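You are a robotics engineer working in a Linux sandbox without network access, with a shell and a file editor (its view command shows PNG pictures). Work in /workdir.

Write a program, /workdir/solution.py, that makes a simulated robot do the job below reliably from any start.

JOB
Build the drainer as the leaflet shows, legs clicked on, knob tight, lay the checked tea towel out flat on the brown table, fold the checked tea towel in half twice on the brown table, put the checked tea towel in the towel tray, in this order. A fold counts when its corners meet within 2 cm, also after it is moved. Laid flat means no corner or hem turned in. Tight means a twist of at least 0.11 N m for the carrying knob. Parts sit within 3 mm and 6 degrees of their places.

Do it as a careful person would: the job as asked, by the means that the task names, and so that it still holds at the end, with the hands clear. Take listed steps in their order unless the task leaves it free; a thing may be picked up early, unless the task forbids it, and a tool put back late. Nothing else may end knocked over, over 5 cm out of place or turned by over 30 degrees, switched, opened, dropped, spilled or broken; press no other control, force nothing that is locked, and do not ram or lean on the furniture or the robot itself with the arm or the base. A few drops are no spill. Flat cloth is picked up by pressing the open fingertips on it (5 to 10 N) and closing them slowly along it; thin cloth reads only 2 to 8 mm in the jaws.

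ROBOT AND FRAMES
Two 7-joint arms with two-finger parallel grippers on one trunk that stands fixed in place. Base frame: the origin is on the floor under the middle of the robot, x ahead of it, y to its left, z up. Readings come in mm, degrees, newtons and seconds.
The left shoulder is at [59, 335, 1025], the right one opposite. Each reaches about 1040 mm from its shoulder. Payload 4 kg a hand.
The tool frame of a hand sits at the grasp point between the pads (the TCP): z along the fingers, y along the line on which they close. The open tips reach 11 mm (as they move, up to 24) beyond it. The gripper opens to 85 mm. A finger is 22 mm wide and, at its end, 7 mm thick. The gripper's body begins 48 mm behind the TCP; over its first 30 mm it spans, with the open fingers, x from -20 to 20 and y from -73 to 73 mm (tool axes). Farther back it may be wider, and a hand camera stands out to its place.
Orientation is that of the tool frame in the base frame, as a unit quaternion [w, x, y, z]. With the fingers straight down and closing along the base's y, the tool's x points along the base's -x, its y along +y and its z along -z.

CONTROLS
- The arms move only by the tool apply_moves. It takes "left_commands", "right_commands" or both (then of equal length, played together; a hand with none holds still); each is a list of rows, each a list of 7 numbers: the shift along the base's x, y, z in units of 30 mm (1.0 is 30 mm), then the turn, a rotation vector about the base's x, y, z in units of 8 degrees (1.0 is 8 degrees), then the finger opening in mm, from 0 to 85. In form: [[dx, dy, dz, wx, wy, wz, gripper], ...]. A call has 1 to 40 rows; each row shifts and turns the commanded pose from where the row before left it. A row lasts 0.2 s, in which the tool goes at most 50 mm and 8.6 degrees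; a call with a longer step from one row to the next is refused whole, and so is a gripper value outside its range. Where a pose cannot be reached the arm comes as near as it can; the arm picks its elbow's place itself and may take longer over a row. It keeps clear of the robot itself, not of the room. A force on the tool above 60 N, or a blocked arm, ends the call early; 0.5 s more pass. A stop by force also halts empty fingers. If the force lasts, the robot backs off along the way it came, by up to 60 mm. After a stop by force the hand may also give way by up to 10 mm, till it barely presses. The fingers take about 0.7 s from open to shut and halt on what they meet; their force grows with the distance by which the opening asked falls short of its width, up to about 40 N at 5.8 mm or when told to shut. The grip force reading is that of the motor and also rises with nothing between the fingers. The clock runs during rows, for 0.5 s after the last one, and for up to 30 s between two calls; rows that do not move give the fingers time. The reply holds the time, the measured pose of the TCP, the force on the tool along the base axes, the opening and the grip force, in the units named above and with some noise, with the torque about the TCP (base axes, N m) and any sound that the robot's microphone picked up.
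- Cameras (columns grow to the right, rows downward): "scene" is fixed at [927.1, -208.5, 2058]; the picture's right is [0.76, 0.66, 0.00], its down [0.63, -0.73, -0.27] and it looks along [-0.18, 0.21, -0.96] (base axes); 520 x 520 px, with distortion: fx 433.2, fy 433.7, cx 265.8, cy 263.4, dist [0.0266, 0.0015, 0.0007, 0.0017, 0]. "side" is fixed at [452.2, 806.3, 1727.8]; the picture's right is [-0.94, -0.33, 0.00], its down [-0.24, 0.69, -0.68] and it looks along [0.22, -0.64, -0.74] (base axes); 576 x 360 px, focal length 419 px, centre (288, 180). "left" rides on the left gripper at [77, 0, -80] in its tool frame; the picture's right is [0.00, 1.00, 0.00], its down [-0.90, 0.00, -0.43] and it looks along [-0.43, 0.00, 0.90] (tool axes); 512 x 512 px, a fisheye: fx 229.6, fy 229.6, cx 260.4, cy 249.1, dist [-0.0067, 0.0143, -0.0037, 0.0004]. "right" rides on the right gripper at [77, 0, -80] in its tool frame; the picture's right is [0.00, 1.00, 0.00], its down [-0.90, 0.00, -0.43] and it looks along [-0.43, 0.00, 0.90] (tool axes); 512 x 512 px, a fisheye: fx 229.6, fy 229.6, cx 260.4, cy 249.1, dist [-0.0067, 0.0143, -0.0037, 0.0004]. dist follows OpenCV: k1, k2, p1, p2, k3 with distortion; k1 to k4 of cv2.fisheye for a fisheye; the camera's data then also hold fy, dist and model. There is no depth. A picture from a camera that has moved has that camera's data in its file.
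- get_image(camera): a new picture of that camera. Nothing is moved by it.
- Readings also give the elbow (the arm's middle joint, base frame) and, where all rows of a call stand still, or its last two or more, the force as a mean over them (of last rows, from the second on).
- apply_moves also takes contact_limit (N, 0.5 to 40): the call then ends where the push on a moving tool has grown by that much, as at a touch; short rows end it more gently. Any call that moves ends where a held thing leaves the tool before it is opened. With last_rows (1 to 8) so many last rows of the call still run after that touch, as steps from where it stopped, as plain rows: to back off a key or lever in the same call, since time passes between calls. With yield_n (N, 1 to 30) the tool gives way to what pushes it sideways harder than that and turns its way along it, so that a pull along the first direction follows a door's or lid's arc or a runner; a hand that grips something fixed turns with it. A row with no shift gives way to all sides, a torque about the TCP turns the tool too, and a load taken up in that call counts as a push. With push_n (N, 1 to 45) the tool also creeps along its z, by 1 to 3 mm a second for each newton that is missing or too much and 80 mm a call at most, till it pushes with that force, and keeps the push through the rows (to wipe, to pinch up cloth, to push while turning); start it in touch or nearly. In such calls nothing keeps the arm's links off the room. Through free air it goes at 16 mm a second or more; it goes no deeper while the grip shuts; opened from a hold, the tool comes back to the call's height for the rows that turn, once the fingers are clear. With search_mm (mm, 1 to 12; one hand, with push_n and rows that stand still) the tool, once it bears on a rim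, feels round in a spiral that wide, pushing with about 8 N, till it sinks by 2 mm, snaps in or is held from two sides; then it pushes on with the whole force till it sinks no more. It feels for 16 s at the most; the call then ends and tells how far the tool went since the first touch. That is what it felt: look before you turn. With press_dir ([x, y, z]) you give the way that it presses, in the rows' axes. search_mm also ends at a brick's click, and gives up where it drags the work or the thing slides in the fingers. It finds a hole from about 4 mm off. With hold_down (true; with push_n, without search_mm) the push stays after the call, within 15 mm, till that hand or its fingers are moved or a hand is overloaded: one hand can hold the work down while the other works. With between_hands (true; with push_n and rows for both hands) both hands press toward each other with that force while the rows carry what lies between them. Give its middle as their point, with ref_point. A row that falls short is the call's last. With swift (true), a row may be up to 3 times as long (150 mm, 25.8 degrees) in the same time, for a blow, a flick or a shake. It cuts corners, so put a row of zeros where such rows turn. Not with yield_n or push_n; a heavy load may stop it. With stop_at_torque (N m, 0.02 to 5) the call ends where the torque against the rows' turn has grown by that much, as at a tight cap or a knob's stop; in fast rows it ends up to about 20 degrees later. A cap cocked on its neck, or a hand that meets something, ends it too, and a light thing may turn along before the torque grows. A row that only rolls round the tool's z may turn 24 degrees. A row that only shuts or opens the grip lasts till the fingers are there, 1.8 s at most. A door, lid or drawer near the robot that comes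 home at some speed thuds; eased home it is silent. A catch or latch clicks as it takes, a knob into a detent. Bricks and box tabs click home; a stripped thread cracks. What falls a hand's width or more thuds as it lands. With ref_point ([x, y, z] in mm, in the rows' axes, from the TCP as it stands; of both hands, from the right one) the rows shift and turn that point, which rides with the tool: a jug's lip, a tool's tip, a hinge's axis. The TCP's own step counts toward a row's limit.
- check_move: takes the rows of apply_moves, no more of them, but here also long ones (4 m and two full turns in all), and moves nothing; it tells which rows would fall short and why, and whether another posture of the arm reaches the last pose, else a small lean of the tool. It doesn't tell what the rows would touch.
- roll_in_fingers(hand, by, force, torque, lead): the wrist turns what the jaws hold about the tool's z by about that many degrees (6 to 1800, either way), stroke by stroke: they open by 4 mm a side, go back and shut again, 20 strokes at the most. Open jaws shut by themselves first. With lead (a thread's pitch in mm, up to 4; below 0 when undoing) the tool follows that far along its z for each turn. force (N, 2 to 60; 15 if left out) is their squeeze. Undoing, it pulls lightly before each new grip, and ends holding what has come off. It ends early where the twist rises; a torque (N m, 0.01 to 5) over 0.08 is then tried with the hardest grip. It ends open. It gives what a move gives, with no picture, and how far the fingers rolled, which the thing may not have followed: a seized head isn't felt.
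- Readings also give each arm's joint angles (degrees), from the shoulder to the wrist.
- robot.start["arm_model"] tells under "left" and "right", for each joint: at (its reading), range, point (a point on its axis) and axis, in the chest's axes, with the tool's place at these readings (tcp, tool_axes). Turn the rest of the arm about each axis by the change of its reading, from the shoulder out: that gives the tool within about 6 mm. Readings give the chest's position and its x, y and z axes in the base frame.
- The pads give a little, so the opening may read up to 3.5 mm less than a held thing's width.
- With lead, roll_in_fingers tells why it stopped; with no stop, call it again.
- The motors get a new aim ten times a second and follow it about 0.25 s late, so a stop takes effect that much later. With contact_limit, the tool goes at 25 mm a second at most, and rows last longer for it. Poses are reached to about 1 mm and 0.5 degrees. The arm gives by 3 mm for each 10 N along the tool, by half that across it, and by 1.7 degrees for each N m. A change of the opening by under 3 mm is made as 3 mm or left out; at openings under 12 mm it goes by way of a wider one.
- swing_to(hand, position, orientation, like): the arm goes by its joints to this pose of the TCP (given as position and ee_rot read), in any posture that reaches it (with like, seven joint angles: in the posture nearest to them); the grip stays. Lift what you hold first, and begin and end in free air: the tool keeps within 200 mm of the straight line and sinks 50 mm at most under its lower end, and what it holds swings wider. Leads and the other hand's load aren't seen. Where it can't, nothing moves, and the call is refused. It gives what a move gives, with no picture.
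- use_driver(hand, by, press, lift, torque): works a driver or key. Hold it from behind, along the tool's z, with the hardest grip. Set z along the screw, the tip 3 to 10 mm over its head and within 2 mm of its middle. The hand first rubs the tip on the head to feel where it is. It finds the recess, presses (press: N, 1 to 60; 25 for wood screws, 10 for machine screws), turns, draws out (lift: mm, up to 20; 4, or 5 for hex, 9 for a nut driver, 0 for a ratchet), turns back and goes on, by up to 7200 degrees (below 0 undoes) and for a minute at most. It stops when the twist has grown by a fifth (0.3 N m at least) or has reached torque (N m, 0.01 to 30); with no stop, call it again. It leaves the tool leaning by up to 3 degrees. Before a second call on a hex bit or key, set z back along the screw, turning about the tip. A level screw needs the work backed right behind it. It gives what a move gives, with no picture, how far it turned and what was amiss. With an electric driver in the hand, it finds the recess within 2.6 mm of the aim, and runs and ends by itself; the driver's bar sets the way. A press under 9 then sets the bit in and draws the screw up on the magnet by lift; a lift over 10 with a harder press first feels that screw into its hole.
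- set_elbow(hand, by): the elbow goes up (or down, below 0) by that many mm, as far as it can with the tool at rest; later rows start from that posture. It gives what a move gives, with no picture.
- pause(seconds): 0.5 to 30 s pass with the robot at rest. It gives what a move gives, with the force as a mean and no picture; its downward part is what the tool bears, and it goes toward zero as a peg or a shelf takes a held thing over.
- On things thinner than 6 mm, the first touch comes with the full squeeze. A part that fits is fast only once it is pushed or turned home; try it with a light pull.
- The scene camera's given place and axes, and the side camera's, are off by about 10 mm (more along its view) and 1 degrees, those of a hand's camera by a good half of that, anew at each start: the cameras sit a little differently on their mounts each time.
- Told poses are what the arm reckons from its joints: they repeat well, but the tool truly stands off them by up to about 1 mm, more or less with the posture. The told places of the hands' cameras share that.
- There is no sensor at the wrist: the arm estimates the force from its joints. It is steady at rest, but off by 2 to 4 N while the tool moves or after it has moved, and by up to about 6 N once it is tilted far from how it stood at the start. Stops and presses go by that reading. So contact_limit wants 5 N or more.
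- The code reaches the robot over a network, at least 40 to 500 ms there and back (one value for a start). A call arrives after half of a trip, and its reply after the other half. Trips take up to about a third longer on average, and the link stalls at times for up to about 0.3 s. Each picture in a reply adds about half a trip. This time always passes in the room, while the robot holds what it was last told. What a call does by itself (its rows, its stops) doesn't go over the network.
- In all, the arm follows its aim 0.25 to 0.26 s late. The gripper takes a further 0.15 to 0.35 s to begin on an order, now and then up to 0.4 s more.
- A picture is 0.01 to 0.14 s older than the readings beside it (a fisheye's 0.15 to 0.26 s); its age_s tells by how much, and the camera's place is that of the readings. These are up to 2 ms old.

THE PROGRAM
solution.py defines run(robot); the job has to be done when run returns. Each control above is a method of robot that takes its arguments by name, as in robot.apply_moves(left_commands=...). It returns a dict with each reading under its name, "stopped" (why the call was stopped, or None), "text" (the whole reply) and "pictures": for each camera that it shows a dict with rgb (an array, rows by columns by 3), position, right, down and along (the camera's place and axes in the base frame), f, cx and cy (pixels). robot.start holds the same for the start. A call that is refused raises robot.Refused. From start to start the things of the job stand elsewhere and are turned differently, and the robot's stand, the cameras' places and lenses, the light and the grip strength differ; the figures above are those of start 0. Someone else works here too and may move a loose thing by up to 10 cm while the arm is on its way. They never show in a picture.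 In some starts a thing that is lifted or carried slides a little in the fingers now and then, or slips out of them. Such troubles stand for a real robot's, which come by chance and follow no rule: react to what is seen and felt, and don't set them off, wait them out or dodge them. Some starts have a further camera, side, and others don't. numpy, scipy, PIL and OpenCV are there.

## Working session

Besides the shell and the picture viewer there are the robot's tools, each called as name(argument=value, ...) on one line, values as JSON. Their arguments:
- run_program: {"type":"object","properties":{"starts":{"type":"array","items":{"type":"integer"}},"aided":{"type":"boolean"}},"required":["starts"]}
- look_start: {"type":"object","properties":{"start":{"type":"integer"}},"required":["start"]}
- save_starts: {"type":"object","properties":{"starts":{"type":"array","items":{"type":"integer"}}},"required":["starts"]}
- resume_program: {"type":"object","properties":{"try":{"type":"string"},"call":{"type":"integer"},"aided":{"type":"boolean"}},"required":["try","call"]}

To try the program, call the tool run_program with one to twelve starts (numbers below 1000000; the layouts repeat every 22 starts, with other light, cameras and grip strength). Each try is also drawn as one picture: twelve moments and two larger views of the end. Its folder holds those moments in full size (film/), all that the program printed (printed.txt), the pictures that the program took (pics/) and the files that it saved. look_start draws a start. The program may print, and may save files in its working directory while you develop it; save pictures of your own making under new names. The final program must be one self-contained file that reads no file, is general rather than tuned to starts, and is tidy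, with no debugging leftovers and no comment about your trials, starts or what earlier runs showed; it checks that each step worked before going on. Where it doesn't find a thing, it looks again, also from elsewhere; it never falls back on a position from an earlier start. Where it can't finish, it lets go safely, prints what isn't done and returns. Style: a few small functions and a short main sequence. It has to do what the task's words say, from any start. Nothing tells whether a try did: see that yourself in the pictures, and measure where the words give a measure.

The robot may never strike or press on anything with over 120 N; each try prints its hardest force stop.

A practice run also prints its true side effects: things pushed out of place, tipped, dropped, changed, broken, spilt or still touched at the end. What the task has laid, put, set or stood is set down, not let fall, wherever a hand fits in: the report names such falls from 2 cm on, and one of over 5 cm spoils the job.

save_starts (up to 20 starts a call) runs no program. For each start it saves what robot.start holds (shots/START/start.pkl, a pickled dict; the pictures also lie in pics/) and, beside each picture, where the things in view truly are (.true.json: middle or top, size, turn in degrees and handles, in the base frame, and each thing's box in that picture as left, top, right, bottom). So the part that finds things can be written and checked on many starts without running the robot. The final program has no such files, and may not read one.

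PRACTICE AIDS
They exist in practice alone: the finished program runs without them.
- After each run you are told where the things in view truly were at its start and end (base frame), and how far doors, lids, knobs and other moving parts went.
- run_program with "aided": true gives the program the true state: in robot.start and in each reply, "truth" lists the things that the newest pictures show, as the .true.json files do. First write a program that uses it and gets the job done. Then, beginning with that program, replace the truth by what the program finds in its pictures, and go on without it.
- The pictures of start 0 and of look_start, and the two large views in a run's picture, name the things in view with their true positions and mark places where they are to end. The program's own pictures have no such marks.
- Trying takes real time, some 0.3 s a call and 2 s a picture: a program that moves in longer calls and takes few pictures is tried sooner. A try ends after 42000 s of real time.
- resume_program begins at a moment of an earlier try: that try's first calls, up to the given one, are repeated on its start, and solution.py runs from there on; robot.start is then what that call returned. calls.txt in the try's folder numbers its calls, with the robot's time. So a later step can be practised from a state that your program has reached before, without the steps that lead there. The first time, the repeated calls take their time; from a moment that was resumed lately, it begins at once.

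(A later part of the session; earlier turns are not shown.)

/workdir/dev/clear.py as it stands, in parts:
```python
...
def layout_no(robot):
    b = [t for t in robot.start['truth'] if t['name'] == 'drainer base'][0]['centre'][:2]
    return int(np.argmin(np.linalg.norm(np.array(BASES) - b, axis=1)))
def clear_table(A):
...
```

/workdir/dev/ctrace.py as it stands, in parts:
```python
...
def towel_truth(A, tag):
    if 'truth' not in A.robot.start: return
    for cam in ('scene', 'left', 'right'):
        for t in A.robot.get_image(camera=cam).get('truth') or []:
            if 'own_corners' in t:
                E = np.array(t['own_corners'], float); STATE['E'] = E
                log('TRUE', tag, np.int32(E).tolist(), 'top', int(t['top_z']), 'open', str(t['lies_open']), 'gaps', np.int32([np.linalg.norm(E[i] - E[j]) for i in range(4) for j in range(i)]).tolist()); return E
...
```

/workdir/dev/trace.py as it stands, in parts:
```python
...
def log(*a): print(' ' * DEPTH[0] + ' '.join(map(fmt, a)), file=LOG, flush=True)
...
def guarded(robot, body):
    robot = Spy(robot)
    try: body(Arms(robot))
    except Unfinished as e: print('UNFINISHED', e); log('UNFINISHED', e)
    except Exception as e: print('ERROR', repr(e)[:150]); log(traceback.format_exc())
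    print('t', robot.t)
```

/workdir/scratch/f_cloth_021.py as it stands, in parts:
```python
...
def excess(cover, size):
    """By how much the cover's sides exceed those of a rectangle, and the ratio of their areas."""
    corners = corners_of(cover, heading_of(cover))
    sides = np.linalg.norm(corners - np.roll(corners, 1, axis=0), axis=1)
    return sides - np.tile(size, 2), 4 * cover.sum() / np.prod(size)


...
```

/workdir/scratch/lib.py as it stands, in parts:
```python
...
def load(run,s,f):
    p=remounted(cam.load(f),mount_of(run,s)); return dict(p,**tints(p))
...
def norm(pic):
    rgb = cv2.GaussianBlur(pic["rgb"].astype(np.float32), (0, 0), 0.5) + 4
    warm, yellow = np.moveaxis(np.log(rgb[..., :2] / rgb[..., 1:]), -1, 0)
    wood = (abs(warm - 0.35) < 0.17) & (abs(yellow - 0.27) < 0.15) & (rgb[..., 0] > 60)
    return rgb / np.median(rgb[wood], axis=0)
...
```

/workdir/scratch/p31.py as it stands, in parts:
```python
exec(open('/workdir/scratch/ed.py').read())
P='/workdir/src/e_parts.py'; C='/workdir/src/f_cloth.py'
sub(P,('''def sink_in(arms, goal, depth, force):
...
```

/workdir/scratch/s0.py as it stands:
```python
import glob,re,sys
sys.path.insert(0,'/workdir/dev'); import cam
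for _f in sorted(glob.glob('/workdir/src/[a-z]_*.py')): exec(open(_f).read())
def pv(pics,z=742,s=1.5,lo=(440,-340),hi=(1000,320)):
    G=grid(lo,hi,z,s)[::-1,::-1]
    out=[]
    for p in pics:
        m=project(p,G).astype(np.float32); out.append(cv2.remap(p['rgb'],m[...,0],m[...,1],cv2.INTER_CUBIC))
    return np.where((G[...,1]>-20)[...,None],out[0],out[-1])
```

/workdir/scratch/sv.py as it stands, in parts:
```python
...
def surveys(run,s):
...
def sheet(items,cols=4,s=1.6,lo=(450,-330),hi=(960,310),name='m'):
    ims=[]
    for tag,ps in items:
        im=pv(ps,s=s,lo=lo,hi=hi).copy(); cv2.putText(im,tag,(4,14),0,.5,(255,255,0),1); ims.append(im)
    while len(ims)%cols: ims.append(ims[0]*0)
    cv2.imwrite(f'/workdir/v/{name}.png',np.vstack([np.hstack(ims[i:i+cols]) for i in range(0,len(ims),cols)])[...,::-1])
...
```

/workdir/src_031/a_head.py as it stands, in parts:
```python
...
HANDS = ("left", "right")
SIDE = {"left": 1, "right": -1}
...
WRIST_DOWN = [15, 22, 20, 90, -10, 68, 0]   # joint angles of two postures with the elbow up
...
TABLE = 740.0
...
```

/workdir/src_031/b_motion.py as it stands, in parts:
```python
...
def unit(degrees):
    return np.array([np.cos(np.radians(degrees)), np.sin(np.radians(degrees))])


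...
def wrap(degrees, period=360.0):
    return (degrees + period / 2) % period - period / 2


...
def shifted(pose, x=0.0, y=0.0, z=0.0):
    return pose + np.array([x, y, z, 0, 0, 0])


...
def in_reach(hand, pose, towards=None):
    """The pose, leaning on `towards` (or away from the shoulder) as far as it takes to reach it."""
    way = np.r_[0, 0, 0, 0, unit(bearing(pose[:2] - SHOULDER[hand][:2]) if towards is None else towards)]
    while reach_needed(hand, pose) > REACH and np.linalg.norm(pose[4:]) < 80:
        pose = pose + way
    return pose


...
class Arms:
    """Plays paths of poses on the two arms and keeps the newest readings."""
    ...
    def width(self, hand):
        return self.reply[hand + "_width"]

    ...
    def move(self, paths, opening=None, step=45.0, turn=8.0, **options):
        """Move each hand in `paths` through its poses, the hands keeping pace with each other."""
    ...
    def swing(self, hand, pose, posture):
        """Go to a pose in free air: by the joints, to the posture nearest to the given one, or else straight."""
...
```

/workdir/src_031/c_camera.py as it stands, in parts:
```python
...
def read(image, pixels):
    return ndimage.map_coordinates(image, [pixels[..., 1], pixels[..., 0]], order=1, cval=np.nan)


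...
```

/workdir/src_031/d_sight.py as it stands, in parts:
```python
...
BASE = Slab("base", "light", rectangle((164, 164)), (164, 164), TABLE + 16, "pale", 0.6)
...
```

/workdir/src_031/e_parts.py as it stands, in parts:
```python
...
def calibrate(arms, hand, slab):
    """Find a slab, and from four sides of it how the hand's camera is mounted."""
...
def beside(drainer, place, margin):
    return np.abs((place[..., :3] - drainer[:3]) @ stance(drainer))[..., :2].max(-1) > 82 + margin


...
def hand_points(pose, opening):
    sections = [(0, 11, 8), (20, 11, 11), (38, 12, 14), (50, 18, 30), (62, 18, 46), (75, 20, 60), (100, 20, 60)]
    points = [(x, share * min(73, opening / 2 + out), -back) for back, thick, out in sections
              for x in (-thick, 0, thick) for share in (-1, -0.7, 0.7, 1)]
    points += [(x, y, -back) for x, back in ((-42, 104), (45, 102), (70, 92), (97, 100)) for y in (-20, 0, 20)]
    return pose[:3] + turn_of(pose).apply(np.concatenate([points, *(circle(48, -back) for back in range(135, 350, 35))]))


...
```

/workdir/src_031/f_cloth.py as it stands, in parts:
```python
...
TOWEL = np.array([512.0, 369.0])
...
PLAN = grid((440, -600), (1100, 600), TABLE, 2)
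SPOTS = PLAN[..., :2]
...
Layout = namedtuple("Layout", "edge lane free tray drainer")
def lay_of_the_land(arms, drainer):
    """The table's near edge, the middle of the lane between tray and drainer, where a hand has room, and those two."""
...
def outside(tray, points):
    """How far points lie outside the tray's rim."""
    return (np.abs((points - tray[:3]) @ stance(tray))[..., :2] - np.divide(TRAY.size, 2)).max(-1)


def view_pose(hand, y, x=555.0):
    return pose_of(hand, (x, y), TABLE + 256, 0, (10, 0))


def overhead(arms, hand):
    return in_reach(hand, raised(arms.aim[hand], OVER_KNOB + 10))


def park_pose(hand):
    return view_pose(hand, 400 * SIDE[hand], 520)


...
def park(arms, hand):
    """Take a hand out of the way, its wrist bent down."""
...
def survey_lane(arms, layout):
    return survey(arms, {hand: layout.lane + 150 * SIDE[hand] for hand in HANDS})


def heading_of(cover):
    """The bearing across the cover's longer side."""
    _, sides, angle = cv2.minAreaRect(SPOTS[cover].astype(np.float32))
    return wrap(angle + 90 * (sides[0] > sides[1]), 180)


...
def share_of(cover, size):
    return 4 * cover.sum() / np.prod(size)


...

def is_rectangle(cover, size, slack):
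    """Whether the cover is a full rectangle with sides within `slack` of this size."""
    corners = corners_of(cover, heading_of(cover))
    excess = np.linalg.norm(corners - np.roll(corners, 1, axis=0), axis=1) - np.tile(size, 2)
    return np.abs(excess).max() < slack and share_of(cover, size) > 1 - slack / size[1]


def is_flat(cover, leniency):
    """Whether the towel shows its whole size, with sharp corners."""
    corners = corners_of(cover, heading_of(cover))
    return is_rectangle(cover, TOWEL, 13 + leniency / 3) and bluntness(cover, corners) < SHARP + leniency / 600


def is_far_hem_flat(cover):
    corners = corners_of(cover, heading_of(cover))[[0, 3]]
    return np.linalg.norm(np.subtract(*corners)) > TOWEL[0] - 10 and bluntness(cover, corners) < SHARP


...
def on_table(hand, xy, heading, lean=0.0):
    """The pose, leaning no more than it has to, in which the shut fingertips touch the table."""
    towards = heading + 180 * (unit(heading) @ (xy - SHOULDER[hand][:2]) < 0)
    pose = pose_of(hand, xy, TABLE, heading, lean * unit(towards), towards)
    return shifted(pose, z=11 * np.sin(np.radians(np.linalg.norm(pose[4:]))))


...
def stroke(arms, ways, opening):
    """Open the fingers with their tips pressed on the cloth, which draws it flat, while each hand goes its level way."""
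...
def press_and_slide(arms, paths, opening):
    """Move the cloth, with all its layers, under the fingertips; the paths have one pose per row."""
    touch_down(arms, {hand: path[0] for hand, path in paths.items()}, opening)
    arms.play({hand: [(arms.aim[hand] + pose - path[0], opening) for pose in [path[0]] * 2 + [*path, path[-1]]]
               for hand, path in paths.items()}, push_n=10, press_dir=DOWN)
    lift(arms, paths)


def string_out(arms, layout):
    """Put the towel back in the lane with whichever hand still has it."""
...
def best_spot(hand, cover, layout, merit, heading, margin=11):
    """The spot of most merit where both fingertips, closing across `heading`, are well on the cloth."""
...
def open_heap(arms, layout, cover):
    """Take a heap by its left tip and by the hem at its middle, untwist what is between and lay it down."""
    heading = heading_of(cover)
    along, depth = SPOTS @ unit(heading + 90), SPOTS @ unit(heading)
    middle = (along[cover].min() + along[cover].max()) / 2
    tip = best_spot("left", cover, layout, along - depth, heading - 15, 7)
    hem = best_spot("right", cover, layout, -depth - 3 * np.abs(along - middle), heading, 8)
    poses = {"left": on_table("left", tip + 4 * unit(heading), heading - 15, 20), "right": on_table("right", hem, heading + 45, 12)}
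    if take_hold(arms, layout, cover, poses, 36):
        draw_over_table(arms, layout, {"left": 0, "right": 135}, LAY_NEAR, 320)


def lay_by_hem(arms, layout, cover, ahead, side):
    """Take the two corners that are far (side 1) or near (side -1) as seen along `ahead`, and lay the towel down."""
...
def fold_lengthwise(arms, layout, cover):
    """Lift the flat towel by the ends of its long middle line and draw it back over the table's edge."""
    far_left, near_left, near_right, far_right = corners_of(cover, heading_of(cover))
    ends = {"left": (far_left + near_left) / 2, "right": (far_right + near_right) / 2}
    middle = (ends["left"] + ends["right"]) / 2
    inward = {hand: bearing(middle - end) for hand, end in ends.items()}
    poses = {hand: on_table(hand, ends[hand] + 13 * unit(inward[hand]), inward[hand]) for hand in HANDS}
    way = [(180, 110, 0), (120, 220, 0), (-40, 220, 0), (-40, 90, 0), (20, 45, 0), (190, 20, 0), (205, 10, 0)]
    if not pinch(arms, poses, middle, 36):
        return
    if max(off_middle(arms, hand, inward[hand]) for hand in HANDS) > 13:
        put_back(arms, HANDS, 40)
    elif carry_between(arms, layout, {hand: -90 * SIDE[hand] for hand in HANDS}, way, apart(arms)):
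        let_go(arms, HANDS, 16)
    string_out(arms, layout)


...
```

```bash
cd /workdir; cat > scratch/tt.py <<'P'
# per-corner defects (from true corners) before/after each step
import re,glob,sys,numpy as np
exec(open('/workdir/scratch/s0.py').read())
def defects(E,c):
    # order FL,NL,NR,FR ; inward shortfall along hem (u) and side (v) against a 512x371 frame pinned to the outermost corners
    h=wrap(heading_of(c),90); a,b=unit(h),unit(h+90)
    P=E[:,:2].copy(); P[:,0]-=np.clip(740-E[:,2],0,None)
    u,v=P@b,P@a
    far=np.argsort(-v)[:2]; near=np.argsort(-v)[2:]
    FL,FR=far[np.argsort(-u[far])]; NL,NR=near[np.argsort(-u[near])]
    D=lambda i,j:np.linalg.norm(P[i]-P[j])
    return 'F%3d N%3d L%3d R%3d'%(512-D(FL,FR),512-D(NL,NR),371-D(FL,NL),371-D(FR,NR))
for d in sorted(glob.glob('/workdir/runs/0[23]*_start*')):
    run=d.split('/')[-1]
    if run[:3]<'025' or run[:3]=='029' or '234' in run: continue
    try: T=open(d+'/log.txt').read()
    except: continue
    rows=[]; act=''; n=None
    for l in T.split('\n'):
        l=l.strip()
        if m:=re.match(r'SURVEY (\d+)',l): n=int(m[1])
        elif m:=re.match(r'TRUE survey (\S+)',l):
            E=np.array(eval(m[1]),float)
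            if re.search('fold_l|turn|take',act): act='fold_l'; continue
            try: c=np.load(f'{d}/cover{n:02d}.npz')['c']
            except: continue
            rows.append(f'{act:>22s} S{n:<2d} '+defects(E,c)); act=''
        elif m:=re.match(r'> lay_by_hem .*> (\S+) (\S+)$',l): act=('side' if abs(float(m[1]))>50 else 'far' if m[2]=='1' else 'near')
        elif m:=re.match(r'> (open_heap|iron|fetch|fold_lengthwise)',l): act=m[1][:6]
        elif l.startswith('> lay_flat') and act=='fold_l': act=''
        elif l.startswith('> draw_over'): act+=' '+'/'.join(W.values())
        elif m:=re.match(r'#\d+ (\d+)s ([lr]) \S+ w (\S+?)/',l):
            W=globals().setdefault('W',{'l':'','r':''}); W[m[2]]=m[3]
    if len(rows)>3 and (len(sys.argv)<2 or run[:3] in sys.argv[1:]): print(run); print('\n'.join(rows[1:]))
P
python3 scratch/tt.py 025 027 028 030 | awk '/^0/{printf "\n%s\n",$0; next} {gsub(/ +/," "); printf "%s |",$0}' | cut -c1-1500
```

```text
025_start201
 open_h 2.4/2.4 S2 F -2 N 29 L 2 R 63 | far 2.0/2.4 S3 F -2 N -2 L 0 R 1 | S11 F497 N501 L365 R365 | fetch S12 F461 N437 L243 R185 | side 0.3/2.0 S13 F477 N282 L290 R214 | near 2.0/2.7 S14 F273 N226 L180 R219 | far 2.0/1.5 S15 F 15 N 79 L135 R243 | near 2.4/2.4 S16 F -1 N 33 L 0 R 10 |
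025_start202
 open_h 3.2/1.9 S2 F -2 N 64 L 99 R 0 | far 1.6/2.4 S3 F 6 N 0 L 1 R 3 | S11 F507 N504 L363 R366 | fetch S12 F360 N452 L308 R172 | near 0.8/2.4 S13 F493 N240 L115 R314 | near 1.6/1.3 S14 F109 N-28 L 80 R277 | far 2.4/1.9 S15 F 7 N 0 L 0 R 26 | side 1.9/1.9 S16 F199 N239 L-87 R-32 | side 1.6/1.9 S17 F 68 N114 L 46 R116 | far 2.4/2.4 S18 F 90 N 15 L 0 R 60 |
025_start203
 open_h 2.8/2.0 S2 F -2 N132 L 55 R -4 | far 2.0/2.4 S3 F -3 N -2 L 0 R -1 | S11 F505 N508 L366 R361 | fetch S12 F495 N338 L302 R166 | side 3.2/3.6 S13 F135 N201 L109 R225 | far 2.4/2.4 S14 F 92 N 55 L 0 R 75 | near 2.4/2.4 S15 F 36 N 66 L -9 R 57 | far 2.4/2.0 S16 F 72 N125 L -1 R 46 | near 2.0/2.4 S17 F 51 N158 L 0 R 50 | far 2.0/2.0 S18 F 28 N 71 L 0 R 28 | near 2.4/3.6 S19 F 34 N108 L 10 R 34 | far 2.0/2.0 S20 F 42 N 29 L 3 R 56 |
025_start204
 open_h 2.3/1.9 S2 F -3 N119 L 58 R 1 | far 2.3/2.3 S3 F -3 N 1 L 0 R 2 | S11 F505 N508 L361 R358 | fetch S12 F333 N465 L285 R266 | near 2.7/1.9 S13 F303 N270 L-94 R 72 | side 1.9/2.7 S14 F 37 N156 L178 R151 | far 1.5/2.3 S15 F 66 N 13 L 70 R 0 | near 1.9/2.3 S16 F 43 N 20 L 14 R 0 | far 1.9/2.3 S17 F 64 N 3 L 12 R -1 | near 2.3/2.3 S18 F 11 N 37 L 58 R 33 | far 1.5/2.3 S19 F 14 N 3 L 90 R 3 | near 1.9/1.9 S20 F 67 N 19 L 79 R 26 | far 1.5/1.9 S21 F 74 N 7 L 79 R 56 |
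025_start205
 open_h 2.8/1.9 S2 F -2 N 97 L 66 R 55 | far 2.5/1.9 S3 F -2 N -1 L 0 R 1 | S11 F503 N508 L361 R367 | fetch S12 F389 N429 L342 R305 | near 2.8/1.9 S13 F241 N127 L 73 R264 | far 1.6/1.9 S14 F184 N140 L 1 R106 | near 1.9/2.5 S15 F 2 N 66 L 15 R 11 | far 2.5/2.5 S16 F -3 N 2 L -1 R 2 | side 2.5/1.6 S17 F186 N242 L-39 R 1 | side 2.5/2.5 S18 F 20 N114 L 55 R 88 | far 2.5/1.9 S19 F 3 N 1 L -2 R 10 |
025_start206
 open_h 3.2/2.0 S2 F189 N 80 L 76 R 5 | far 2.0/2.4 S3 F124 N 92 L -2 R 2 | near 2.0/2.0 S4 F135 N 60 L -2 R 0 | far 2.0/2.4 S5 F 60 N 54 L 0 R -2 | near 1.6/2.0 S6 F -1 N 9 L -2 R -1 | far 2.0/2.4 S7 F 0 N -1 L 0 R -1 | S15 F503 N508 L368 R361 | fetch S16 F350 N435 L313 R271 | near 2.0/2.8 S17 F224 N163 L 97 R206 | far 2.4/4.4 S18 F 37 N 24 L -4 R252 |
025_start207
 open_h 2.5/3.2 S2 F -3 N 58 L 18 R -9 | far 2.1/2.1 S3 F 0 N -3 L -1 R 1 | S11 F507 N507 L363 R367 | fetch S12 F368 N440 L340 R210 | near 2.1/2.5 S13 F237 N308 L168 R256 | side 1.5/2.1 S14 F401 N293 L 64 R170 | side 2.1/3.2 S15 F 28 N281 L154 R207 | far 3.2/2.9 S16 F 8 N 14 L 44 R 37 | near 2.1/2.1 S17 F 0 N 17 L 7 R 63 | far 2.5/2.9 S18 F 24 N 10 L 3 R 72 | near 2.5/2.5 S19 F 38 N 23 L 78 R 83 |
025_start208
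 open_h 2.4/2.4 S2 F -1 N 85 L -6 R 54 | far 1.5/2.4 S3 F 2 N -2 L -1 R 3 | S11 F505 N509 L365 R367 | fetch S12 F384 N407 L347 R314 | near 2.0/1.5 S13 F415 N295 L248 R242 | near 2.4/2.0 S14 F226 N172 L153 R-100 | side 2.0/2.0 S15 F448 N385 L131 R 99 | side 2.0/1.5 S16 F133 N220 L230 R 48 |
027_start203
 fetch S2 F461 N410 L233 R137 | near 2.0/2.8 S3 F260 N248 L189 R 55 | far 2.0/2.0 S4 F111 N 0 L 35 R 5 | near 2.0/2.0 S5 F 15 N 17 L 19 R 13 | far 2.0/2.0 S6 F 10 N -2 L 3 R 11 | S7 F 10 N -2 L 3 R 11 | fetch S8 F396 N413 L227 R327 | near 2.4/2.4 S9 F339 N410 L167 R277 | near 2.4/3.2 S10 F360 N188 L219 R295 | far 0.8/2.0 S11 F428 N325 L254 R208 | far 2.4/1.6 S12 F202 N265 L349 R225 |
027_start210
 open_h 1.9/1.9 S2 F 0 N 17 L-10 R 12 | far 1.9/2.2 S3 F 58 N -4 L 18 R 1 | near 0.7/1.9 S4 F323 N362 L199 R134 | near 1.9/1.9 S5 F430 N249 L -9 R 80 | side 1.5/2.2 S6 F113 N171 L219 R256 | far 1.5/3.7 S7 F319 N413 L241 R212 |
028_start212
 open_h 2.0/2.0 S2 F -1 N106 L 48 R -1 | far 2.0/2.0 S3 F -3 N -1 L 0 R 4 | S11 F506 N509 L362 R361 | fetch S12 F402 N412 L314 R279 | near 2.0/2.0 S13 F173 N250 L 92 R278 | far 2.4/3.6 S14 F156 N 81 L -1 R 18 | near 2.0/2.4 S15 F 76 N 65 L 5 R 67 | far 2.4/2.4 S16 F108 N 66 L 0 R 57 | near 2.4/2.4 S17 F 15 N 99 L 8 R 27 |
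028_start215
 open_h 2.1/2.3 S2 F 18 N 82 L 11 R 55 | far 2.1/2.3 S3 F 13 N 25 L 7 R 2 | near 2.3/2.3 S4 F 40 N 19 L 11 R 2 | far 1.6/2.3 S5 F 18 N 24 L 8 R 4 | near 2.1/2.3 S6 F 42 N 17 L 4 R 6 | far 2.3/2.3 S7 F 8 N 35 L -1 R 0 | side 2.3/2.3 S8 F175 N159 L-53 R-130 | side 1.6/2.3 S9 F140 N141 L 37 R112 | far 2.1/2.1 S10 F116 N 51 L 22 R 44 | near 2.1/2.1 S11 F 68 N 89 L 50 R 62 | far 2.3/2.1 S12 F 55 N114 L -1 R 57 | near 2.1/3.6 S13 F 75 N 87 L 7 R 47 | far 2.3/2.1 S14 F 44 N105 L 0 R 50 | side 2.1/2.3 S15 F193 N164 L-40 R-91 |
030_start222
 open_h 2.4/2.0 S2 F -3 N115 L 19 R 0 | far 2.0/1.6 S3 F 43 N 1 L -1 R 79 | near 2.4/2.0 S4 F 6 N 22 L 31 R 1 | far 2.0/2.4 S5 F -1 N -2 L 5 R -1 |
030_start223
 open_h 2.2/1.9 S2 F 13 N 41 L120 R 9 | far 2.2/2.2 S3 F 2 N 2 L -1 R 16 | near 1.9/2.2 S4 F255 N343 L193 R183 | far 1.9/1.9 S5 F120 N 79 L183 R 46 | near 1.9/2.2 S6 F 55 N277 L 58 R 14 | far 1.9/2.2 S7 F 5 N -1 L 18 R 0 | near 5.2/2.2 S8 F 25 N 19 L 33 R 6 | far 2.2/2.2 S9 F 26 N -1 L 28 R 0 | near 1.5/2.2 S10 F 14 N 15 L 15 R -2 | far 2.2/2.2 S11 F 35 N -2 L 40 R 1 | near 3.0/2.2 S12 F 54 N 30 L 54 R 0 | far 2.2/2.2 S13 F104 N 24 L 26 R -1 | near 2.2/2.2 S14 F 51 N 36 L 63 R 1 |
030_start224
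 open_h 1.7/2.3 S2 F -1 N 24 L 38 R 89 | far 2.0/1.7 S3 F 0 N 1 L -4 R 0 | side 1.7/2.0 S4 F361 N453 L137 R145 | near 2.0/2.0 S5 F426 N243 L-22 R208 | S6 F426 N243 L-22 R208 | side 2.0/3.6 S7 F 84 N 27 L366 R305 | far 2.0/2.0 S8 F 3 N 5 L 8 R 9 | near 1.7/2.0 S9 F 27 N 18 L 8 R 34 | far 2.3/2.0 S10 F 21 N 1 L 0 R 2 | near 2.0/2.0 S11 F 30 N 13 L 2 R 42 | far 2.0/2.0 S12 F 57 N 18 L 3 R 29 | near 2.0/2.3 S13 F 42 N 13 L 4 R 30 | far 2.0/1.7 S14 F151 N 70 L 0 R 19 | near 2.3/2.0 S15 F 88 N133 L 0 R 58 |
030_start225
 open_h 1.6/1.9 S2 F -1 N 47 L 42 R -9 | far 2.4/1.6 S3 F 4 N -3 L 0 R 2 | S11 F509 N505 L356 R361 | fetch S12 F342 N456 L295 R237 | near 1.9/2.9 S13 F200 N216 L 87 R246 | far 2.4/1.6 S14 F 96 N204 L 14 R201 | near 2.4/2.4 S15 F 62 N176 L 62 R 33 |
030_start226
 open_h 2.6/2.0 S2 F -3 N 52 L 87 R 0 | far 2.3/2.0 S3 F 18 N 0 L 2 R 21 | near 2.3/2.0 S4 F 16 N 17 L 3 R 14 | far 2.3/2.0 S5 F 14 N 2 L -3 R 18 | near 2.3/2.3 S6 F 13 N 20 L 0 R 14 | far 2.3/2.3 S7 F 14 N -2 L -3 R 16 | near 2.6/2.3 S8 F 13 N 28 L -2 R 14 | far 2.3/2.0 S9 F 13 N 6 L 8 R 13 | near 2.0/2.3 S10 F 12 N 15 L -8 R 13 | far 2.3/1.7 S11 F 19 N 2 L 1 R 10 | near 2.3/2.3 S12 F 19 N 19 L -3 R 11 | far 2.3/2.0 S13 F 9 N 1 L 3 R 10 |
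030_start227
 open_h 3.3/1.9 S2 F116 N151 L-14 R 46 | far 1.9/2.2 S3 F 77 N 61 L 7 R 0 | near 1.9/2.2 S4 F 35 N 72 L 15 R 5 | far 1.9/2.2 S5 F 3 N 0 L -2 R -1 | S13 F506 N503 L361 R371 | fetch S14 F286 N366 L316 R256 | near 1.9/1.5 S15 F261 N 37 L 71 R136 | far 2.2/1.9 S16 F 0 N 9 L 12 R 2 | near 1.9/1.9 S17 F -1 N 22 L-10 R -1 | far 1.9/2.2 S18 F 10 N 2 L 2 R -1 |
030_start228
 open_h 2.0/2.0 S2 F -2 N 56 L 1 R 56 | far 2.4/2.4 S3 F 6 N -1 L -3 R 9 | near 2.0/2.0 S4 F 6 N 11 L 1 R 0 | far 2.0/2.4 S5 F 2 N -2 L -2 R 0 | near 2.4/1.6 S6 F106 N328 L 89 R103 | near 2.4/2.4 S7 F122 N418 L 16 R 85 | far 2.0/2.0 S8 F163 N131 L 5 R 73 | near 2.0/2.0 S9 F 25 N344 L 29 R 50 | far 2.4/2.0 S10 F 39 N 82 L -1 R 60 | near 2.4/2.4 S11 F 61 N112 L 12 R 72 | far 2.4/2.0 S12 F166 N121 L -1 R 75 | side 2.0/2.4 S13 F205 N210 L-54 R-41 |
```

```bash
cd /workdir; grep -n "OFFMID" runs/031_start222/log.txt runs/031_start239/log.txt runs/031_start233/log.txt | cut -c1-120; cat > scratch/om.py <<'P'
exec(open('/workdir/scratch/sv.py').read().split("if __name__")[0])
def pic(run,s,p):
    fs=sorted((x for x in glob.glob(f'/workdir/runs/{run}_start{s}/pics/*.png') if '/000_' not in x),key=lambda x:int(x.split('/')[-1].split('_')[0]))
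    return cam.load(fs[p-1])
items=[('237:12',surveys('031',237)[12])]
for s,h,k in ((222,'right',0),(239,'left',0),(232,'left',0)):
    p=int(re.findall(rf'OFFMID {h} .* pic (\d+)',open(f'/workdir/runs/031_start{s}/log.txt').read())[k]); items.append((f'{s} {h}',[pic('031',s,p)]))
sheet(items)
P
python3 scratch/om.py
```

```text
runs/031_start222/log.txt:198:  OFFMID left 1.01 3.55 pic 34
runs/031_start222/log.txt:200:  OFFMID right 14.60 3.13 pic 35
runs/031_start239/log.txt:600:  OFFMID left 13.95 1.17 pic 78
runs/031_start239/log.txt:602:  OFFMID right 4.48 1.46 pic 79
runs/031_start233/log.txt:333: OFFMID left 17.01 16.20 pic 49
runs/031_start233/log.txt:335: OFFMID right 8.23 3.01 pic 50
runs/031_start233/log.txt:609:  OFFMID left 2.42 2.86 pic 84
runs/031_start233/log.txt:611:  OFFMID right 3.36 3.04 pic 85
```

View /workdir/v/m.png

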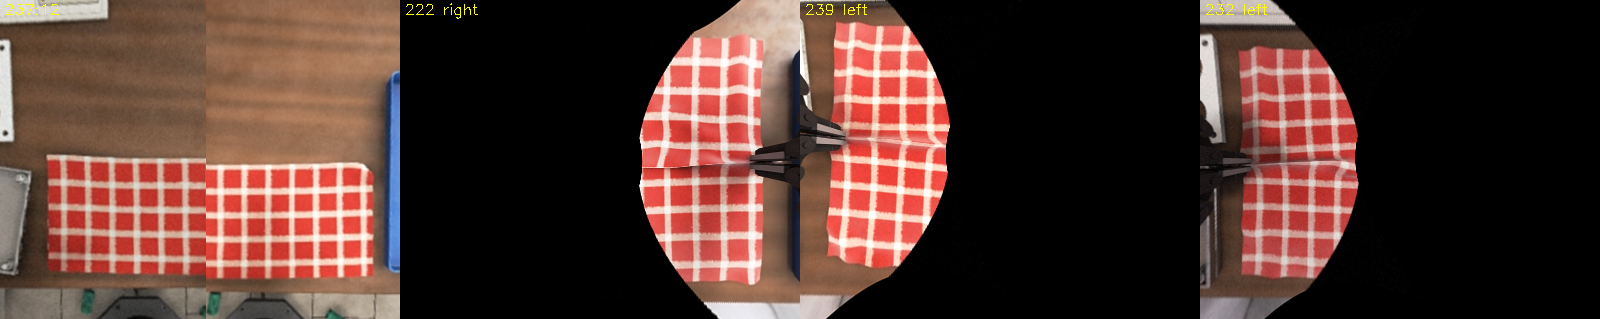

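```bash
cd /workdir; cat > scratch/p32.py <<'P'
import sys; sys.path.insert(0,'/workdir/scratch')
p='/workdir/src/f_cloth.py'; s=open(p).read()
def sub(a,b):
    global s
    assert s.count(a)==1,(a,s.count(a)); s=s.replace(a,b)
sub("np.abs(along - middle), heading, 8)","np.abs(along - middle - 2), heading, 8)")
sub("for hand in HANDS) > 13:","for hand in HANDS) > 19:")
sub('''def is_rectangle(cover, size, slack):
    """Whether the cover is a full rectangle with sides within `slack` of this size."""''','''def is_rectangle(cover, size, slack, rounding=8):
    """Whether the cover is a full rectangle with sides within `slack` of this size, or shorter by a fold's rounding."""''')
sub("return np.abs(excess).max() < slack and","return -slack - rounding < excess.min() and excess.max() < slack and")
sub("is_rectangle(cover, TOWEL, 13 + leniency / 3) and","is_rectangle(cover, TOWEL, 13 + leniency / 3, 0) and")
open(p,'w').write(s)
P
python3 scratch/p32.py
cat > dev/exp16.py <<'P'
_pinch = pinch
def pinch(arms, poses, middle, opening):
    f = STATE.pop('force', None)
    if f: h, dx, dy = f; poses = dict(poses, **{h: shifted(poses[h], -dx, -dy * SIDE[h])})
    return _pinch(arms, poses, middle, opening)
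def skimming(hand, pose, z):
    pose = in_reach(hand, pose)
    return in_reach(hand, shifted(pose, z=TABLE + 3 + z - hand_points(pose, 0)[:, 2].min()))
def defect(cover, hand):
    out = unit(wrap(heading_of(cover), 90) + 45 * SIDE[hand]); E = STATE['E']
    i = STATE['i'] = int(np.argmax(E[:, :2] @ out)); return float((SPOTS[cover] @ out).max() - E[i, :2] @ out)
def tip_log(arms, hand, out, tag):
    E = towel_truth(arms, tag)
    if E is not None:
        d = E[STATE['i']] - arms.aim[hand][:3]; log('FLAP', tag, int(d[:2] @ unit(out)), int(SIDE[hand] * d[:2] @ unit(out + 90)), int(d[2]), 'tipz', int(arms.aim[hand][2] - TABLE))
def draw_near(arms, layout, cover):
    way = np.linspace(layout.edge + 120, layout.edge + 20, 11); y = SPOTS[cover][:, 1].mean()
    press_and_slide(arms, {h: [on_table(h, np.array([x, y + 160 * SIDE[h]]), 0) for x in way] for h in HANDS}, 85)
def untuck(arms, layout, cover, hand, v):
    s = SIDE[hand]; ahead = wrap(heading_of(cover), 90); out = ahead + 45 * s
    heading = [ahead, out, out - 90 * s, out - 90 * s][v]
    spot = best_spot(hand, cover, layout, SPOTS @ unit(out), heading) - [3, 10, 5, 5][v] * unit(out)
    pose = on_table(hand, spot, heading)
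    park(arms, HANDS[hand == 'left'])
    log('UNTUCK', hand, v, pose)
    if not pinch(arms, {hand: pose}, SPOTS[cover].mean(0), 32): return
    log('GOT', arms.width(hand)); tip_log(arms, hand, out, 'pinched')
    pose = np.r_[arms.aim[hand][:2], pose[2:]]
    tilt = [40, 60 - np.hypot(*pose[4:]), 45, 30][v]
    home = np.array([min(spot[0] + 50, layout.edge + 360), layout.lane + 225 * s])
    d0 = np.clip((home - spot) @ unit(out), 10, 60)
    at = lambda d, z, share: skimming(hand, pose + np.r_[(d0 + d) * unit(out), 0, 0, share * tilt * unit(out)], z)
    if v == 3:
        edge = lambda x, z: skimming(hand, np.r_[layout.edge + x, layout.lane + 30 * s, TABLE, pose[3] + wrap(180 - out), -22, 0], z)
        via = shifted((pose + edge(-50, 0)) / 2, z=90)
        arms.move({hand: [shifted(pose, z=60), via, edge(-50, 70), edge(-50, 0)]}, step=30); tip_log(arms, hand, 180, 'edge')
        arms.move({hand: [edge(22, 0), edge(50, 12)]}, step=8); tip_log(arms, hand, 180, 'hooked')
        arms.move({hand: [edge(60, 60), via, at(-20, 60, 0.5)]}, step=30)
    else:
        arms.move({hand: at(-d0, 25, 0)})
    arms.move({hand: at(0, 40, 1)}, step=20); tip_log(arms, hand, out, 'tilted')
    arms.move({hand: [at(-15, 12, 1), at(-30, 0, 1)]}, step=10); tip_log(arms, hand, out, 'low')
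    arms.move({hand: [at(-52, 0, 0.5), at(-70, 2, 0)]}, step=8, turn=6); tip_log(arms, hand, out, 'dragged')
    stroke(arms, {hand: [(0, -20 * s), (0, 0), -20 * unit(out), -20 * unit(out)][v]}, 40)
def run(robot):
    k = layout_no(robot); n = [2, 3, 4, 6, 8, 10, 12, 13, 15, 17, 18, 19].index(k)
    def body(arms):
        clear_table(arms)
        STATE['cap'] = arms.robot.t + 740
        layout = lay_of_the_land(arms, calibrate(arms, 'left', BASE))
        cover = survey_lane(arms, layout); open_heap(arms, layout, cover); string_out(arms, layout); cover = survey_lane(arms, layout)
        for cycle in range(12):
            side = HANDS[(cycle + n) % 2]
            STATE['force'] = (side, *[(0, 38), (25, 18), (0, 60), (35, 0)][(cycle + n // 2) % 4]); log('FORCED', STATE['force'])
            lay_by_hem(arms, layout, cover, wrap(heading_of(cover), 90), 1); string_out(arms, layout); cover = survey_lane(arms, layout)
            if share_of(cover, TOWEL) < 0.7:
                lay_by_hem(arms, layout, cover, wrap(heading_of(cover), 90), -1); string_out(arms, layout); cover = survey_lane(arms, layout); continue
            for hand in HANDS:
                for t, v in enumerate([(2, 3, 1), (0, 2, 1), (3, 0, 1), (1, 2, 0)][(n + STATE.get('cases', 0)) % 4] + (None,)):
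                    d = defect(cover, hand); log('DEFECT', hand, d)
                    if v is None or d < 7 and not (t == 0 and hand == side and not is_far_hem_flat(cover)): break
                    if v == 1 and SPOTS[cover][:, 0].max() > 820 and SPOTS[cover][:, 0].min() > layout.edge + 4:
                        draw_near(arms, layout, cover); cover = survey_lane(arms, layout)
                    untuck(arms, layout, cover, hand, v); cover = survey_lane(arms, layout)
                STATE['cases'] = STATE.get('cases', 0) + (t > 0)
    guarded(robot, body)
P
cat > scratch/t15.py <<'P'
import sys; sys.path.insert(0,'/workdir/dev')
exec(open('/workdir/scratch/s0.py').read())
import fake
STATE={'i':0}; log=lambda *a:print(*[np.int32(x).tolist() if isinstance(x,np.ndarray) else x for x in a]); towel_truth=lambda *a:None
exec(open('/workdir/dev/exp16.py').read())
class F(fake.Fake):
    def apply_moves(s,**k): return super().apply_moves(**k)
def rect(c,size,h):
    d=SPOTS-c; return (np.abs(d@unit(h))<size[0]/2)&(np.abs(d@unit(h+90))<size[1]/2)
R=F(3); A=Arms(R); A.picture=lambda h:None
tray=np.array([695,-420,770,0,0,0.]); dr=np.array([610,358,756,5,0,0.])
L=Layout(500,-15,beside(dr,PLAN,68)&(np.abs(outside(tray,PLAN))>30)&(SPOTS[...,0]>512)&(SPOTS[...,0]<895),tray,dr)
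for h in HANDS: A.swing(h,park_pose(h),WRIST_DOWN)
_t=tip_log
def tip_log(a,h,o,tag): print('   ',tag,np.int32(a.aim[h]).tolist(),np.int32(R.q[h]).tolist())
for hand in HANDS:
  for v,x in ((0,700),(2,700),(3,700),(1,700),(1,600),(2,600),(0,600)):
    A.move({h:[overhead(A,h),view_pose(h,-15+150*SIDE[h])] for h in HANDS},85)
    c=rect((x,-15),(370,512),0)&(SPOTS[...,0]>500); c&=SPOTS@unit(45*SIDE[hand])<(SPOTS[c]@unit(45*SIDE[hand])).max()-25
    if v==1 and x==600: draw_near(A,L,c)
    untuck(A,L,c,hand,v)
P
python3 scratch/t15.py 2>&1 | grep -v "GOT\|pinched" | cut -c1-230
```

```text
UNTUCK left 0 [841, 207, 742, 180, 15, 0]
    tilted [851, 218, 793, 179, 43, 28] [44, 72, 48, 64, 3, 26, -38]
    low [830, 196, 753, 179, 43, 28] [48, 76, 50, 66, 1, 24, -42]
    dragged [802, 168, 747, 179, 15, 0] [17, 66, 12, 46, -9, 52, -9]
UNTUCK left 2 [826, 212, 743, 135, 11, -11]
    tilted [841, 228, 791, 134, 43, 20] [39, 65, 40, 73, 5, 15, 8]
    low [820, 206, 751, 134, 43, 20] [44, 70, 43, 76, 4, 13, 4]
    dragged [792, 178, 748, 134, 11, -11] [5, 66, -5, 47, -5, 53, 40]
UNTUCK left 3 [826, 212, 743, 135, 11, -11]
    edge [449, 15, 745, 270, -21, 0] [41, 58, 20, 70, -28, 75, -104]
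    hooked [549, 15, 757, 270, -21, 0] [33, 70, 21, 40, -27, 92, -107]
    tilted [841, 228, 789, 134, 32, 9] [21, 59, 15, 64, 10, 27, 20]
    low [820, 206, 749, 134, 32, 9] [25, 61, 18, 69, 10, 22, 15]
    dragged [792, 178, 748, 135, 11, -11] [4, 66, -9, 47, -1, 53, 38]
UNTUCK left 1 [850, 208, 746, 225, 24, 24]
    tilted [857, 216, 792, 224, 42, 42] [42, 80, 46, 47, 18, 46, -94]
    low [836, 194, 752, 224, 42, 42] [46, 84, 47, 48, 18, 46, -99]
    dragged [808, 166, 751, 224, 24, 24] [34, 72, 27, 44, 7, 54, -76]
UNTUCK left 1 [750, 208, 740, 225, 0, 0]
    tilted [776, 234, 792, 225, 42, 42] [56, 78, 57, 73, 7, 32, -92]
    low [755, 213, 752, 225, 42, 42] [59, 82, 57, 73, 5, 32, -96]
    dragged [726, 185, 745, 225, 0, 0] [16, 67, 12, 43, -12, 70, -51]
UNTUCK left 2 [726, 212, 740, 135, 0, 0]
    tilted [750, 236, 788, 134, 31, 31] [41, 61, 30, 76, 29, 35, -7]
    low [728, 215, 748, 135, 31, 31] [45, 65, 31, 78, 29, 33, -12]
    dragged [700, 186, 745, 135, 0, 0] [10, 63, -6, 53, 6, 63, 29]
UNTUCK left 0 [741, 207, 740, 180, 0, 0]
    tilted [767, 233, 791, 179, 28, 28] [37, 61, 29, 69, 18, 39, -39]
    low [746, 212, 751, 180, 28, 28] [41, 64, 30, 72, 18, 36, -43]
    dragged [718, 184, 745, 180, 0, 0] [12, 65, 0, 46, 0, 67, -11]
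UNTUCK right 0 [841, -237, 742, -180, 14, 0]
    tilted [851, -248, 793, -179, 42, -28] [41, 71, 47, 67, 3, 24, -36]
    low [830, -226, 753, -179, 42, -28] [45, 75, 48, 69, 2, 21, -40]
    dragged [802, -198, 747, -179, 14, 0] [14, 66, 10, 46, -8, 53, -7]
UNTUCK right 2 [826, -242, 742, -135, 10, 10]
    tilted [841, -258, 791, -134, 42, -21] [37, 65, 39, 74, 6, 14, 10]
    low [820, -236, 751, -134, 42, -21] [41, 69, 42, 77, 5, 11, 6]
    dragged [792, -208, 747, -134, 10, 10] [2, 66, -6, 46, -4, 55, 42]
UNTUCK right 3 [826, -242, 742, -135, 10, 10]
    edge [449, -45, 745, -270, -21, 0] [39, 57, 20, 74, -26, 73, -101]
    hooked [549, -45, 757, -270, -21, 0] [31, 67, 20, 46, -26, 90, -104]
    tilted [841, -258, 789, -134, 31, -10] [18, 59, 13, 65, 12, 27, 21]
    low [820, -236, 749, -134, 31, -10] [22, 61, 16, 70, 12, 22, 16]
    dragged [792, -208, 747, -135, 10, 10] [1, 66, -10, 46, 0, 55, 40]
UNTUCK right 1 [850, -238, 745, -225, 20, -20]
    tilted [857, -246, 792, -224, 42, -42] [42, 79, 47, 52, 19, 41, -94]
    low [836, -224, 752, -224, 42, -42] [45, 82, 47, 54, 18, 41, -99]
    dragged [808, -196, 750, -224, 20, -20] [28, 70, 22, 45, 6, 54, -71]
UNTUCK right 1 [750, -238, 740, -225, 0, 0]
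    tilted [776, -264, 792, -225, 42, -42] [55, 77, 58, 77, 7, 27, -92]
    low [755, -243, 752, -225, 42, -42] [58, 82, 58, 78, 6, 27, -95]
    dragged [726, -215, 745, -225, 0, 0] [13, 66, 10, 45, -10, 68, -49]
UNTUCK right 2 [726, -242, 740, -135, 0, 0]
    tilted [750, -266, 788, -134, 31, -31] [39, 60, 29, 79, 32, 32, -8]
    low [728, -245, 748, -134, 31, -31] [43, 63, 31, 81, 32, 29, -13]
    dragged [700, -216, 745, -134, 0, 0] [6, 62, -8, 55, 8, 62, 30]
UNTUCK right 0 [741, -237, 740, -180, 0, 0]
    tilted [767, -263, 791, -179, 28, -28] [35, 60, 28, 72, 21, 36, -39]
    low [746, -242, 751, -180, 28, -28] [39, 63, 30, 75, 20, 32, -44]
    dragged [718, -214, 745, -180, 0, 0] [9, 64, -1, 48, 1, 66, -10]
```

```bash
cd /workdir && ls src dev && wc -l src/*.py && cat dev/exp16.py
```

```text
dev:
base0.py
cam.py
clear.py
cloth0.py
ctrace.py
dbg.py
dtrace.py
exp1.py
exp10.py
exp11.py
exp12.py
exp13.py
exp14.py
exp15.py
exp16.py
exp2.py
exp3.py
exp4.py
exp5.py
exp6.py
exp7.py
exp8.py
exp9.py
fake.py
kin.py
mont.py
trace.py

src:
a_head.py
b_motion.py
c_camera.py
d_sight.py
e_parts.py
f_cloth.py
z_main.py
   34 src/a_head.py
  165 src/b_motion.py
   53 src/c_camera.py
  243 src/d_sight.py
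  614 src/e_parts.py
  565 src/f_cloth.py
   29 src/z_main.py
 1703 total
_pinch = pinch
def pinch(arms, poses, middle, opening):
    f = STATE.pop('force', None)
    if f: h, dx, dy = f; poses = dict(poses, **{h: shifted(poses[h], -dx, -dy * SIDE[h])})
    return _pinch(arms, poses, middle, opening)
def skimming(hand, pose, z):
    pose = in_reach(hand, pose)
    return in_reach(hand, shifted(pose, z=TABLE + 3 + z - hand_points(pose, 0)[:, 2].min()))
def defect(cover, hand):
    out = unit(wrap(heading_of(cover), 90) + 45 * SIDE[hand]); E = STATE['E']
    i = STATE['i'] = int(np.argmax(E[:, :2] @ out)); return float((SPOTS[cover] @ out).max() - E[i, :2] @ out)
def tip_log(arms, hand, out, tag):
    E = towel_truth(arms, tag)
    if E is not None:
        d = E[STATE['i']] - arms.aim[hand][:3]; log('FLAP', tag, int(d[:2] @ unit(out)), int(SIDE[hand] * d[:2] @ unit(out + 90)), int(d[2]), 'tipz', int(arms.aim[hand][2] - TABLE))
def draw_near(arms, layout, cover):
    way = np.linspace(layout.edge + 120, layout.edge + 20, 11); y = SPOTS[cover][:, 1].mean()
    press_and_slide(arms, {h: [on_table(h, np.array([x, y + 160 * SIDE[h]]), 0) for x in way] for h in HANDS}, 85)
def untuck(arms, layout, cover, hand, v):
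    s = SIDE[hand]; ahead = wrap(heading_of(cover), 90); out = ahead + 45 * s
    heading = [ahead, out, out - 90 * s, out - 90 * s][v]
    spot = best_spot(hand, cover, layout, SPOTS @ unit(out), heading) - [3, 10, 5, 5][v] * unit(out)
    pose = on_table(hand, spot, heading)
    park(arms, HANDS[hand == 'left'])
    log('UNTUCK', hand, v, pose)
    if not pinch(arms, {hand: pose}, SPOTS[cover].mean(0), 32): return
    log('GOT', arms.width(hand)); tip_log(arms, hand, out, 'pinched')
    pose = np.r_[arms.aim[hand][:2], pose[2:]]
    tilt = [40, 60 - np.hypot(*pose[4:]), 45, 30][v]
    home = np.array([min(spot[0] + 50, layout.edge + 360), layout.lane + 225 * s])
    d0 = np.clip((home - spot) @ unit(out), 10, 60)
    at = lambda d, z, share: skimming(hand, pose + np.r_[(d0 + d) * unit(out), 0, 0, share * tilt * unit(out)], z)
    if v == 3:
        edge = lambda x, z: skimming(hand, np.r_[layout.edge + x, layout.lane + 30 * s, TABLE, pose[3] + wrap(180 - out), -22, 0], z)
        via = shifted((pose + edge(-50, 0)) / 2, z=90)
        arms.move({hand: [shifted(pose, z=60), via, edge(-50, 70), edge(-50, 0)]}, step=30); tip_log(arms, hand, 180, 'edge')
        arms.move({hand: [edge(22, 0), edge(50, 12)]}, step=8); tip_log(arms, hand, 180, 'hooked')
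        arms.move({hand: [edge(60, 60), via, at(-20, 60, 0.5)]}, step=30)
    else:
        arms.move({hand: at(-d0, 25, 0)})
    arms.move({hand: at(0, 40, 1)}, step=20); tip_log(arms, hand, out, 'tilted')
    arms.move({hand: [at(-15, 12, 1), at(-30, 0, 1)]}, step=10); tip_log(arms, hand, out, 'low')
    arms.move({hand: [at(-52, 0, 0.5), at(-70, 2, 0)]}, step=8, turn=6); tip_log(arms, hand, out, 'dragged')
    stroke(arms, {hand: [(0, -20 * s), (0, 0), -20 * unit(out), -20 * unit(out)][v]}, 40)
def run(robot):
    k = layout_no(robot); n = [2, 3, 4, 6, 8, 10, 12, 13, 15, 17, 18, 19].index(k)
    def body(arms):
        clear_table(arms)
        STATE['cap'] = arms.robot.t + 740
        layout = lay_of_the_land(arms, calibrate(arms, 'left', BASE))
        cover = survey_lane(arms, layout); open_heap(arms, layout, cover); string_out(arms, layout); cover = survey_lane(arms, layout)
        for cycle in range(12):
            side = HANDS[(cycle + n) % 2]
            STATE['force'] = (side, *[(0, 38), (25, 18), (0, 60), (35, 0)][(cycle + n // 2) % 4]); log('FORCED', STATE['force'])
            lay_by_hem(arms, layout, cover, wrap(heading_of(cover), 90), 1); string_out(arms, layout); cover = survey_lane(arms, layout)
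            if share_of(cover, TOWEL) < 0.7:
                lay_by_hem(arms, layout, cover, wrap(heading_of(cover), 90), -1); string_out(arms, layout); cover = survey_lane(arms, layout); continue
            for hand in HANDS:
                for t, v in enumerate([(2, 3, 1), (0, 2, 1), (3, 0, 1), (1, 2, 0)][(n + STATE.get('cases', 0)) % 4] + (None,)):
                    d = defect(cover, hand); log('DEFECT', hand, d)
                    if v is None or d < 7 and not (t == 0 and hand == side and not is_far_hem_flat(cover)): break
                    if v == 1 and SPOTS[cover][:, 0].max() > 820 and SPOTS[cover][:, 0].min() > layout.edge + 4:
                        draw_near(arms, layout, cover); cover = survey_lane(arms, layout)
                    untuck(arms, layout, cover, hand, v); cover = survey_lane(arms, layout)
                STATE['cases'] = STATE.get('cases', 0) + (t > 0)
    guarded(robot, body)
```

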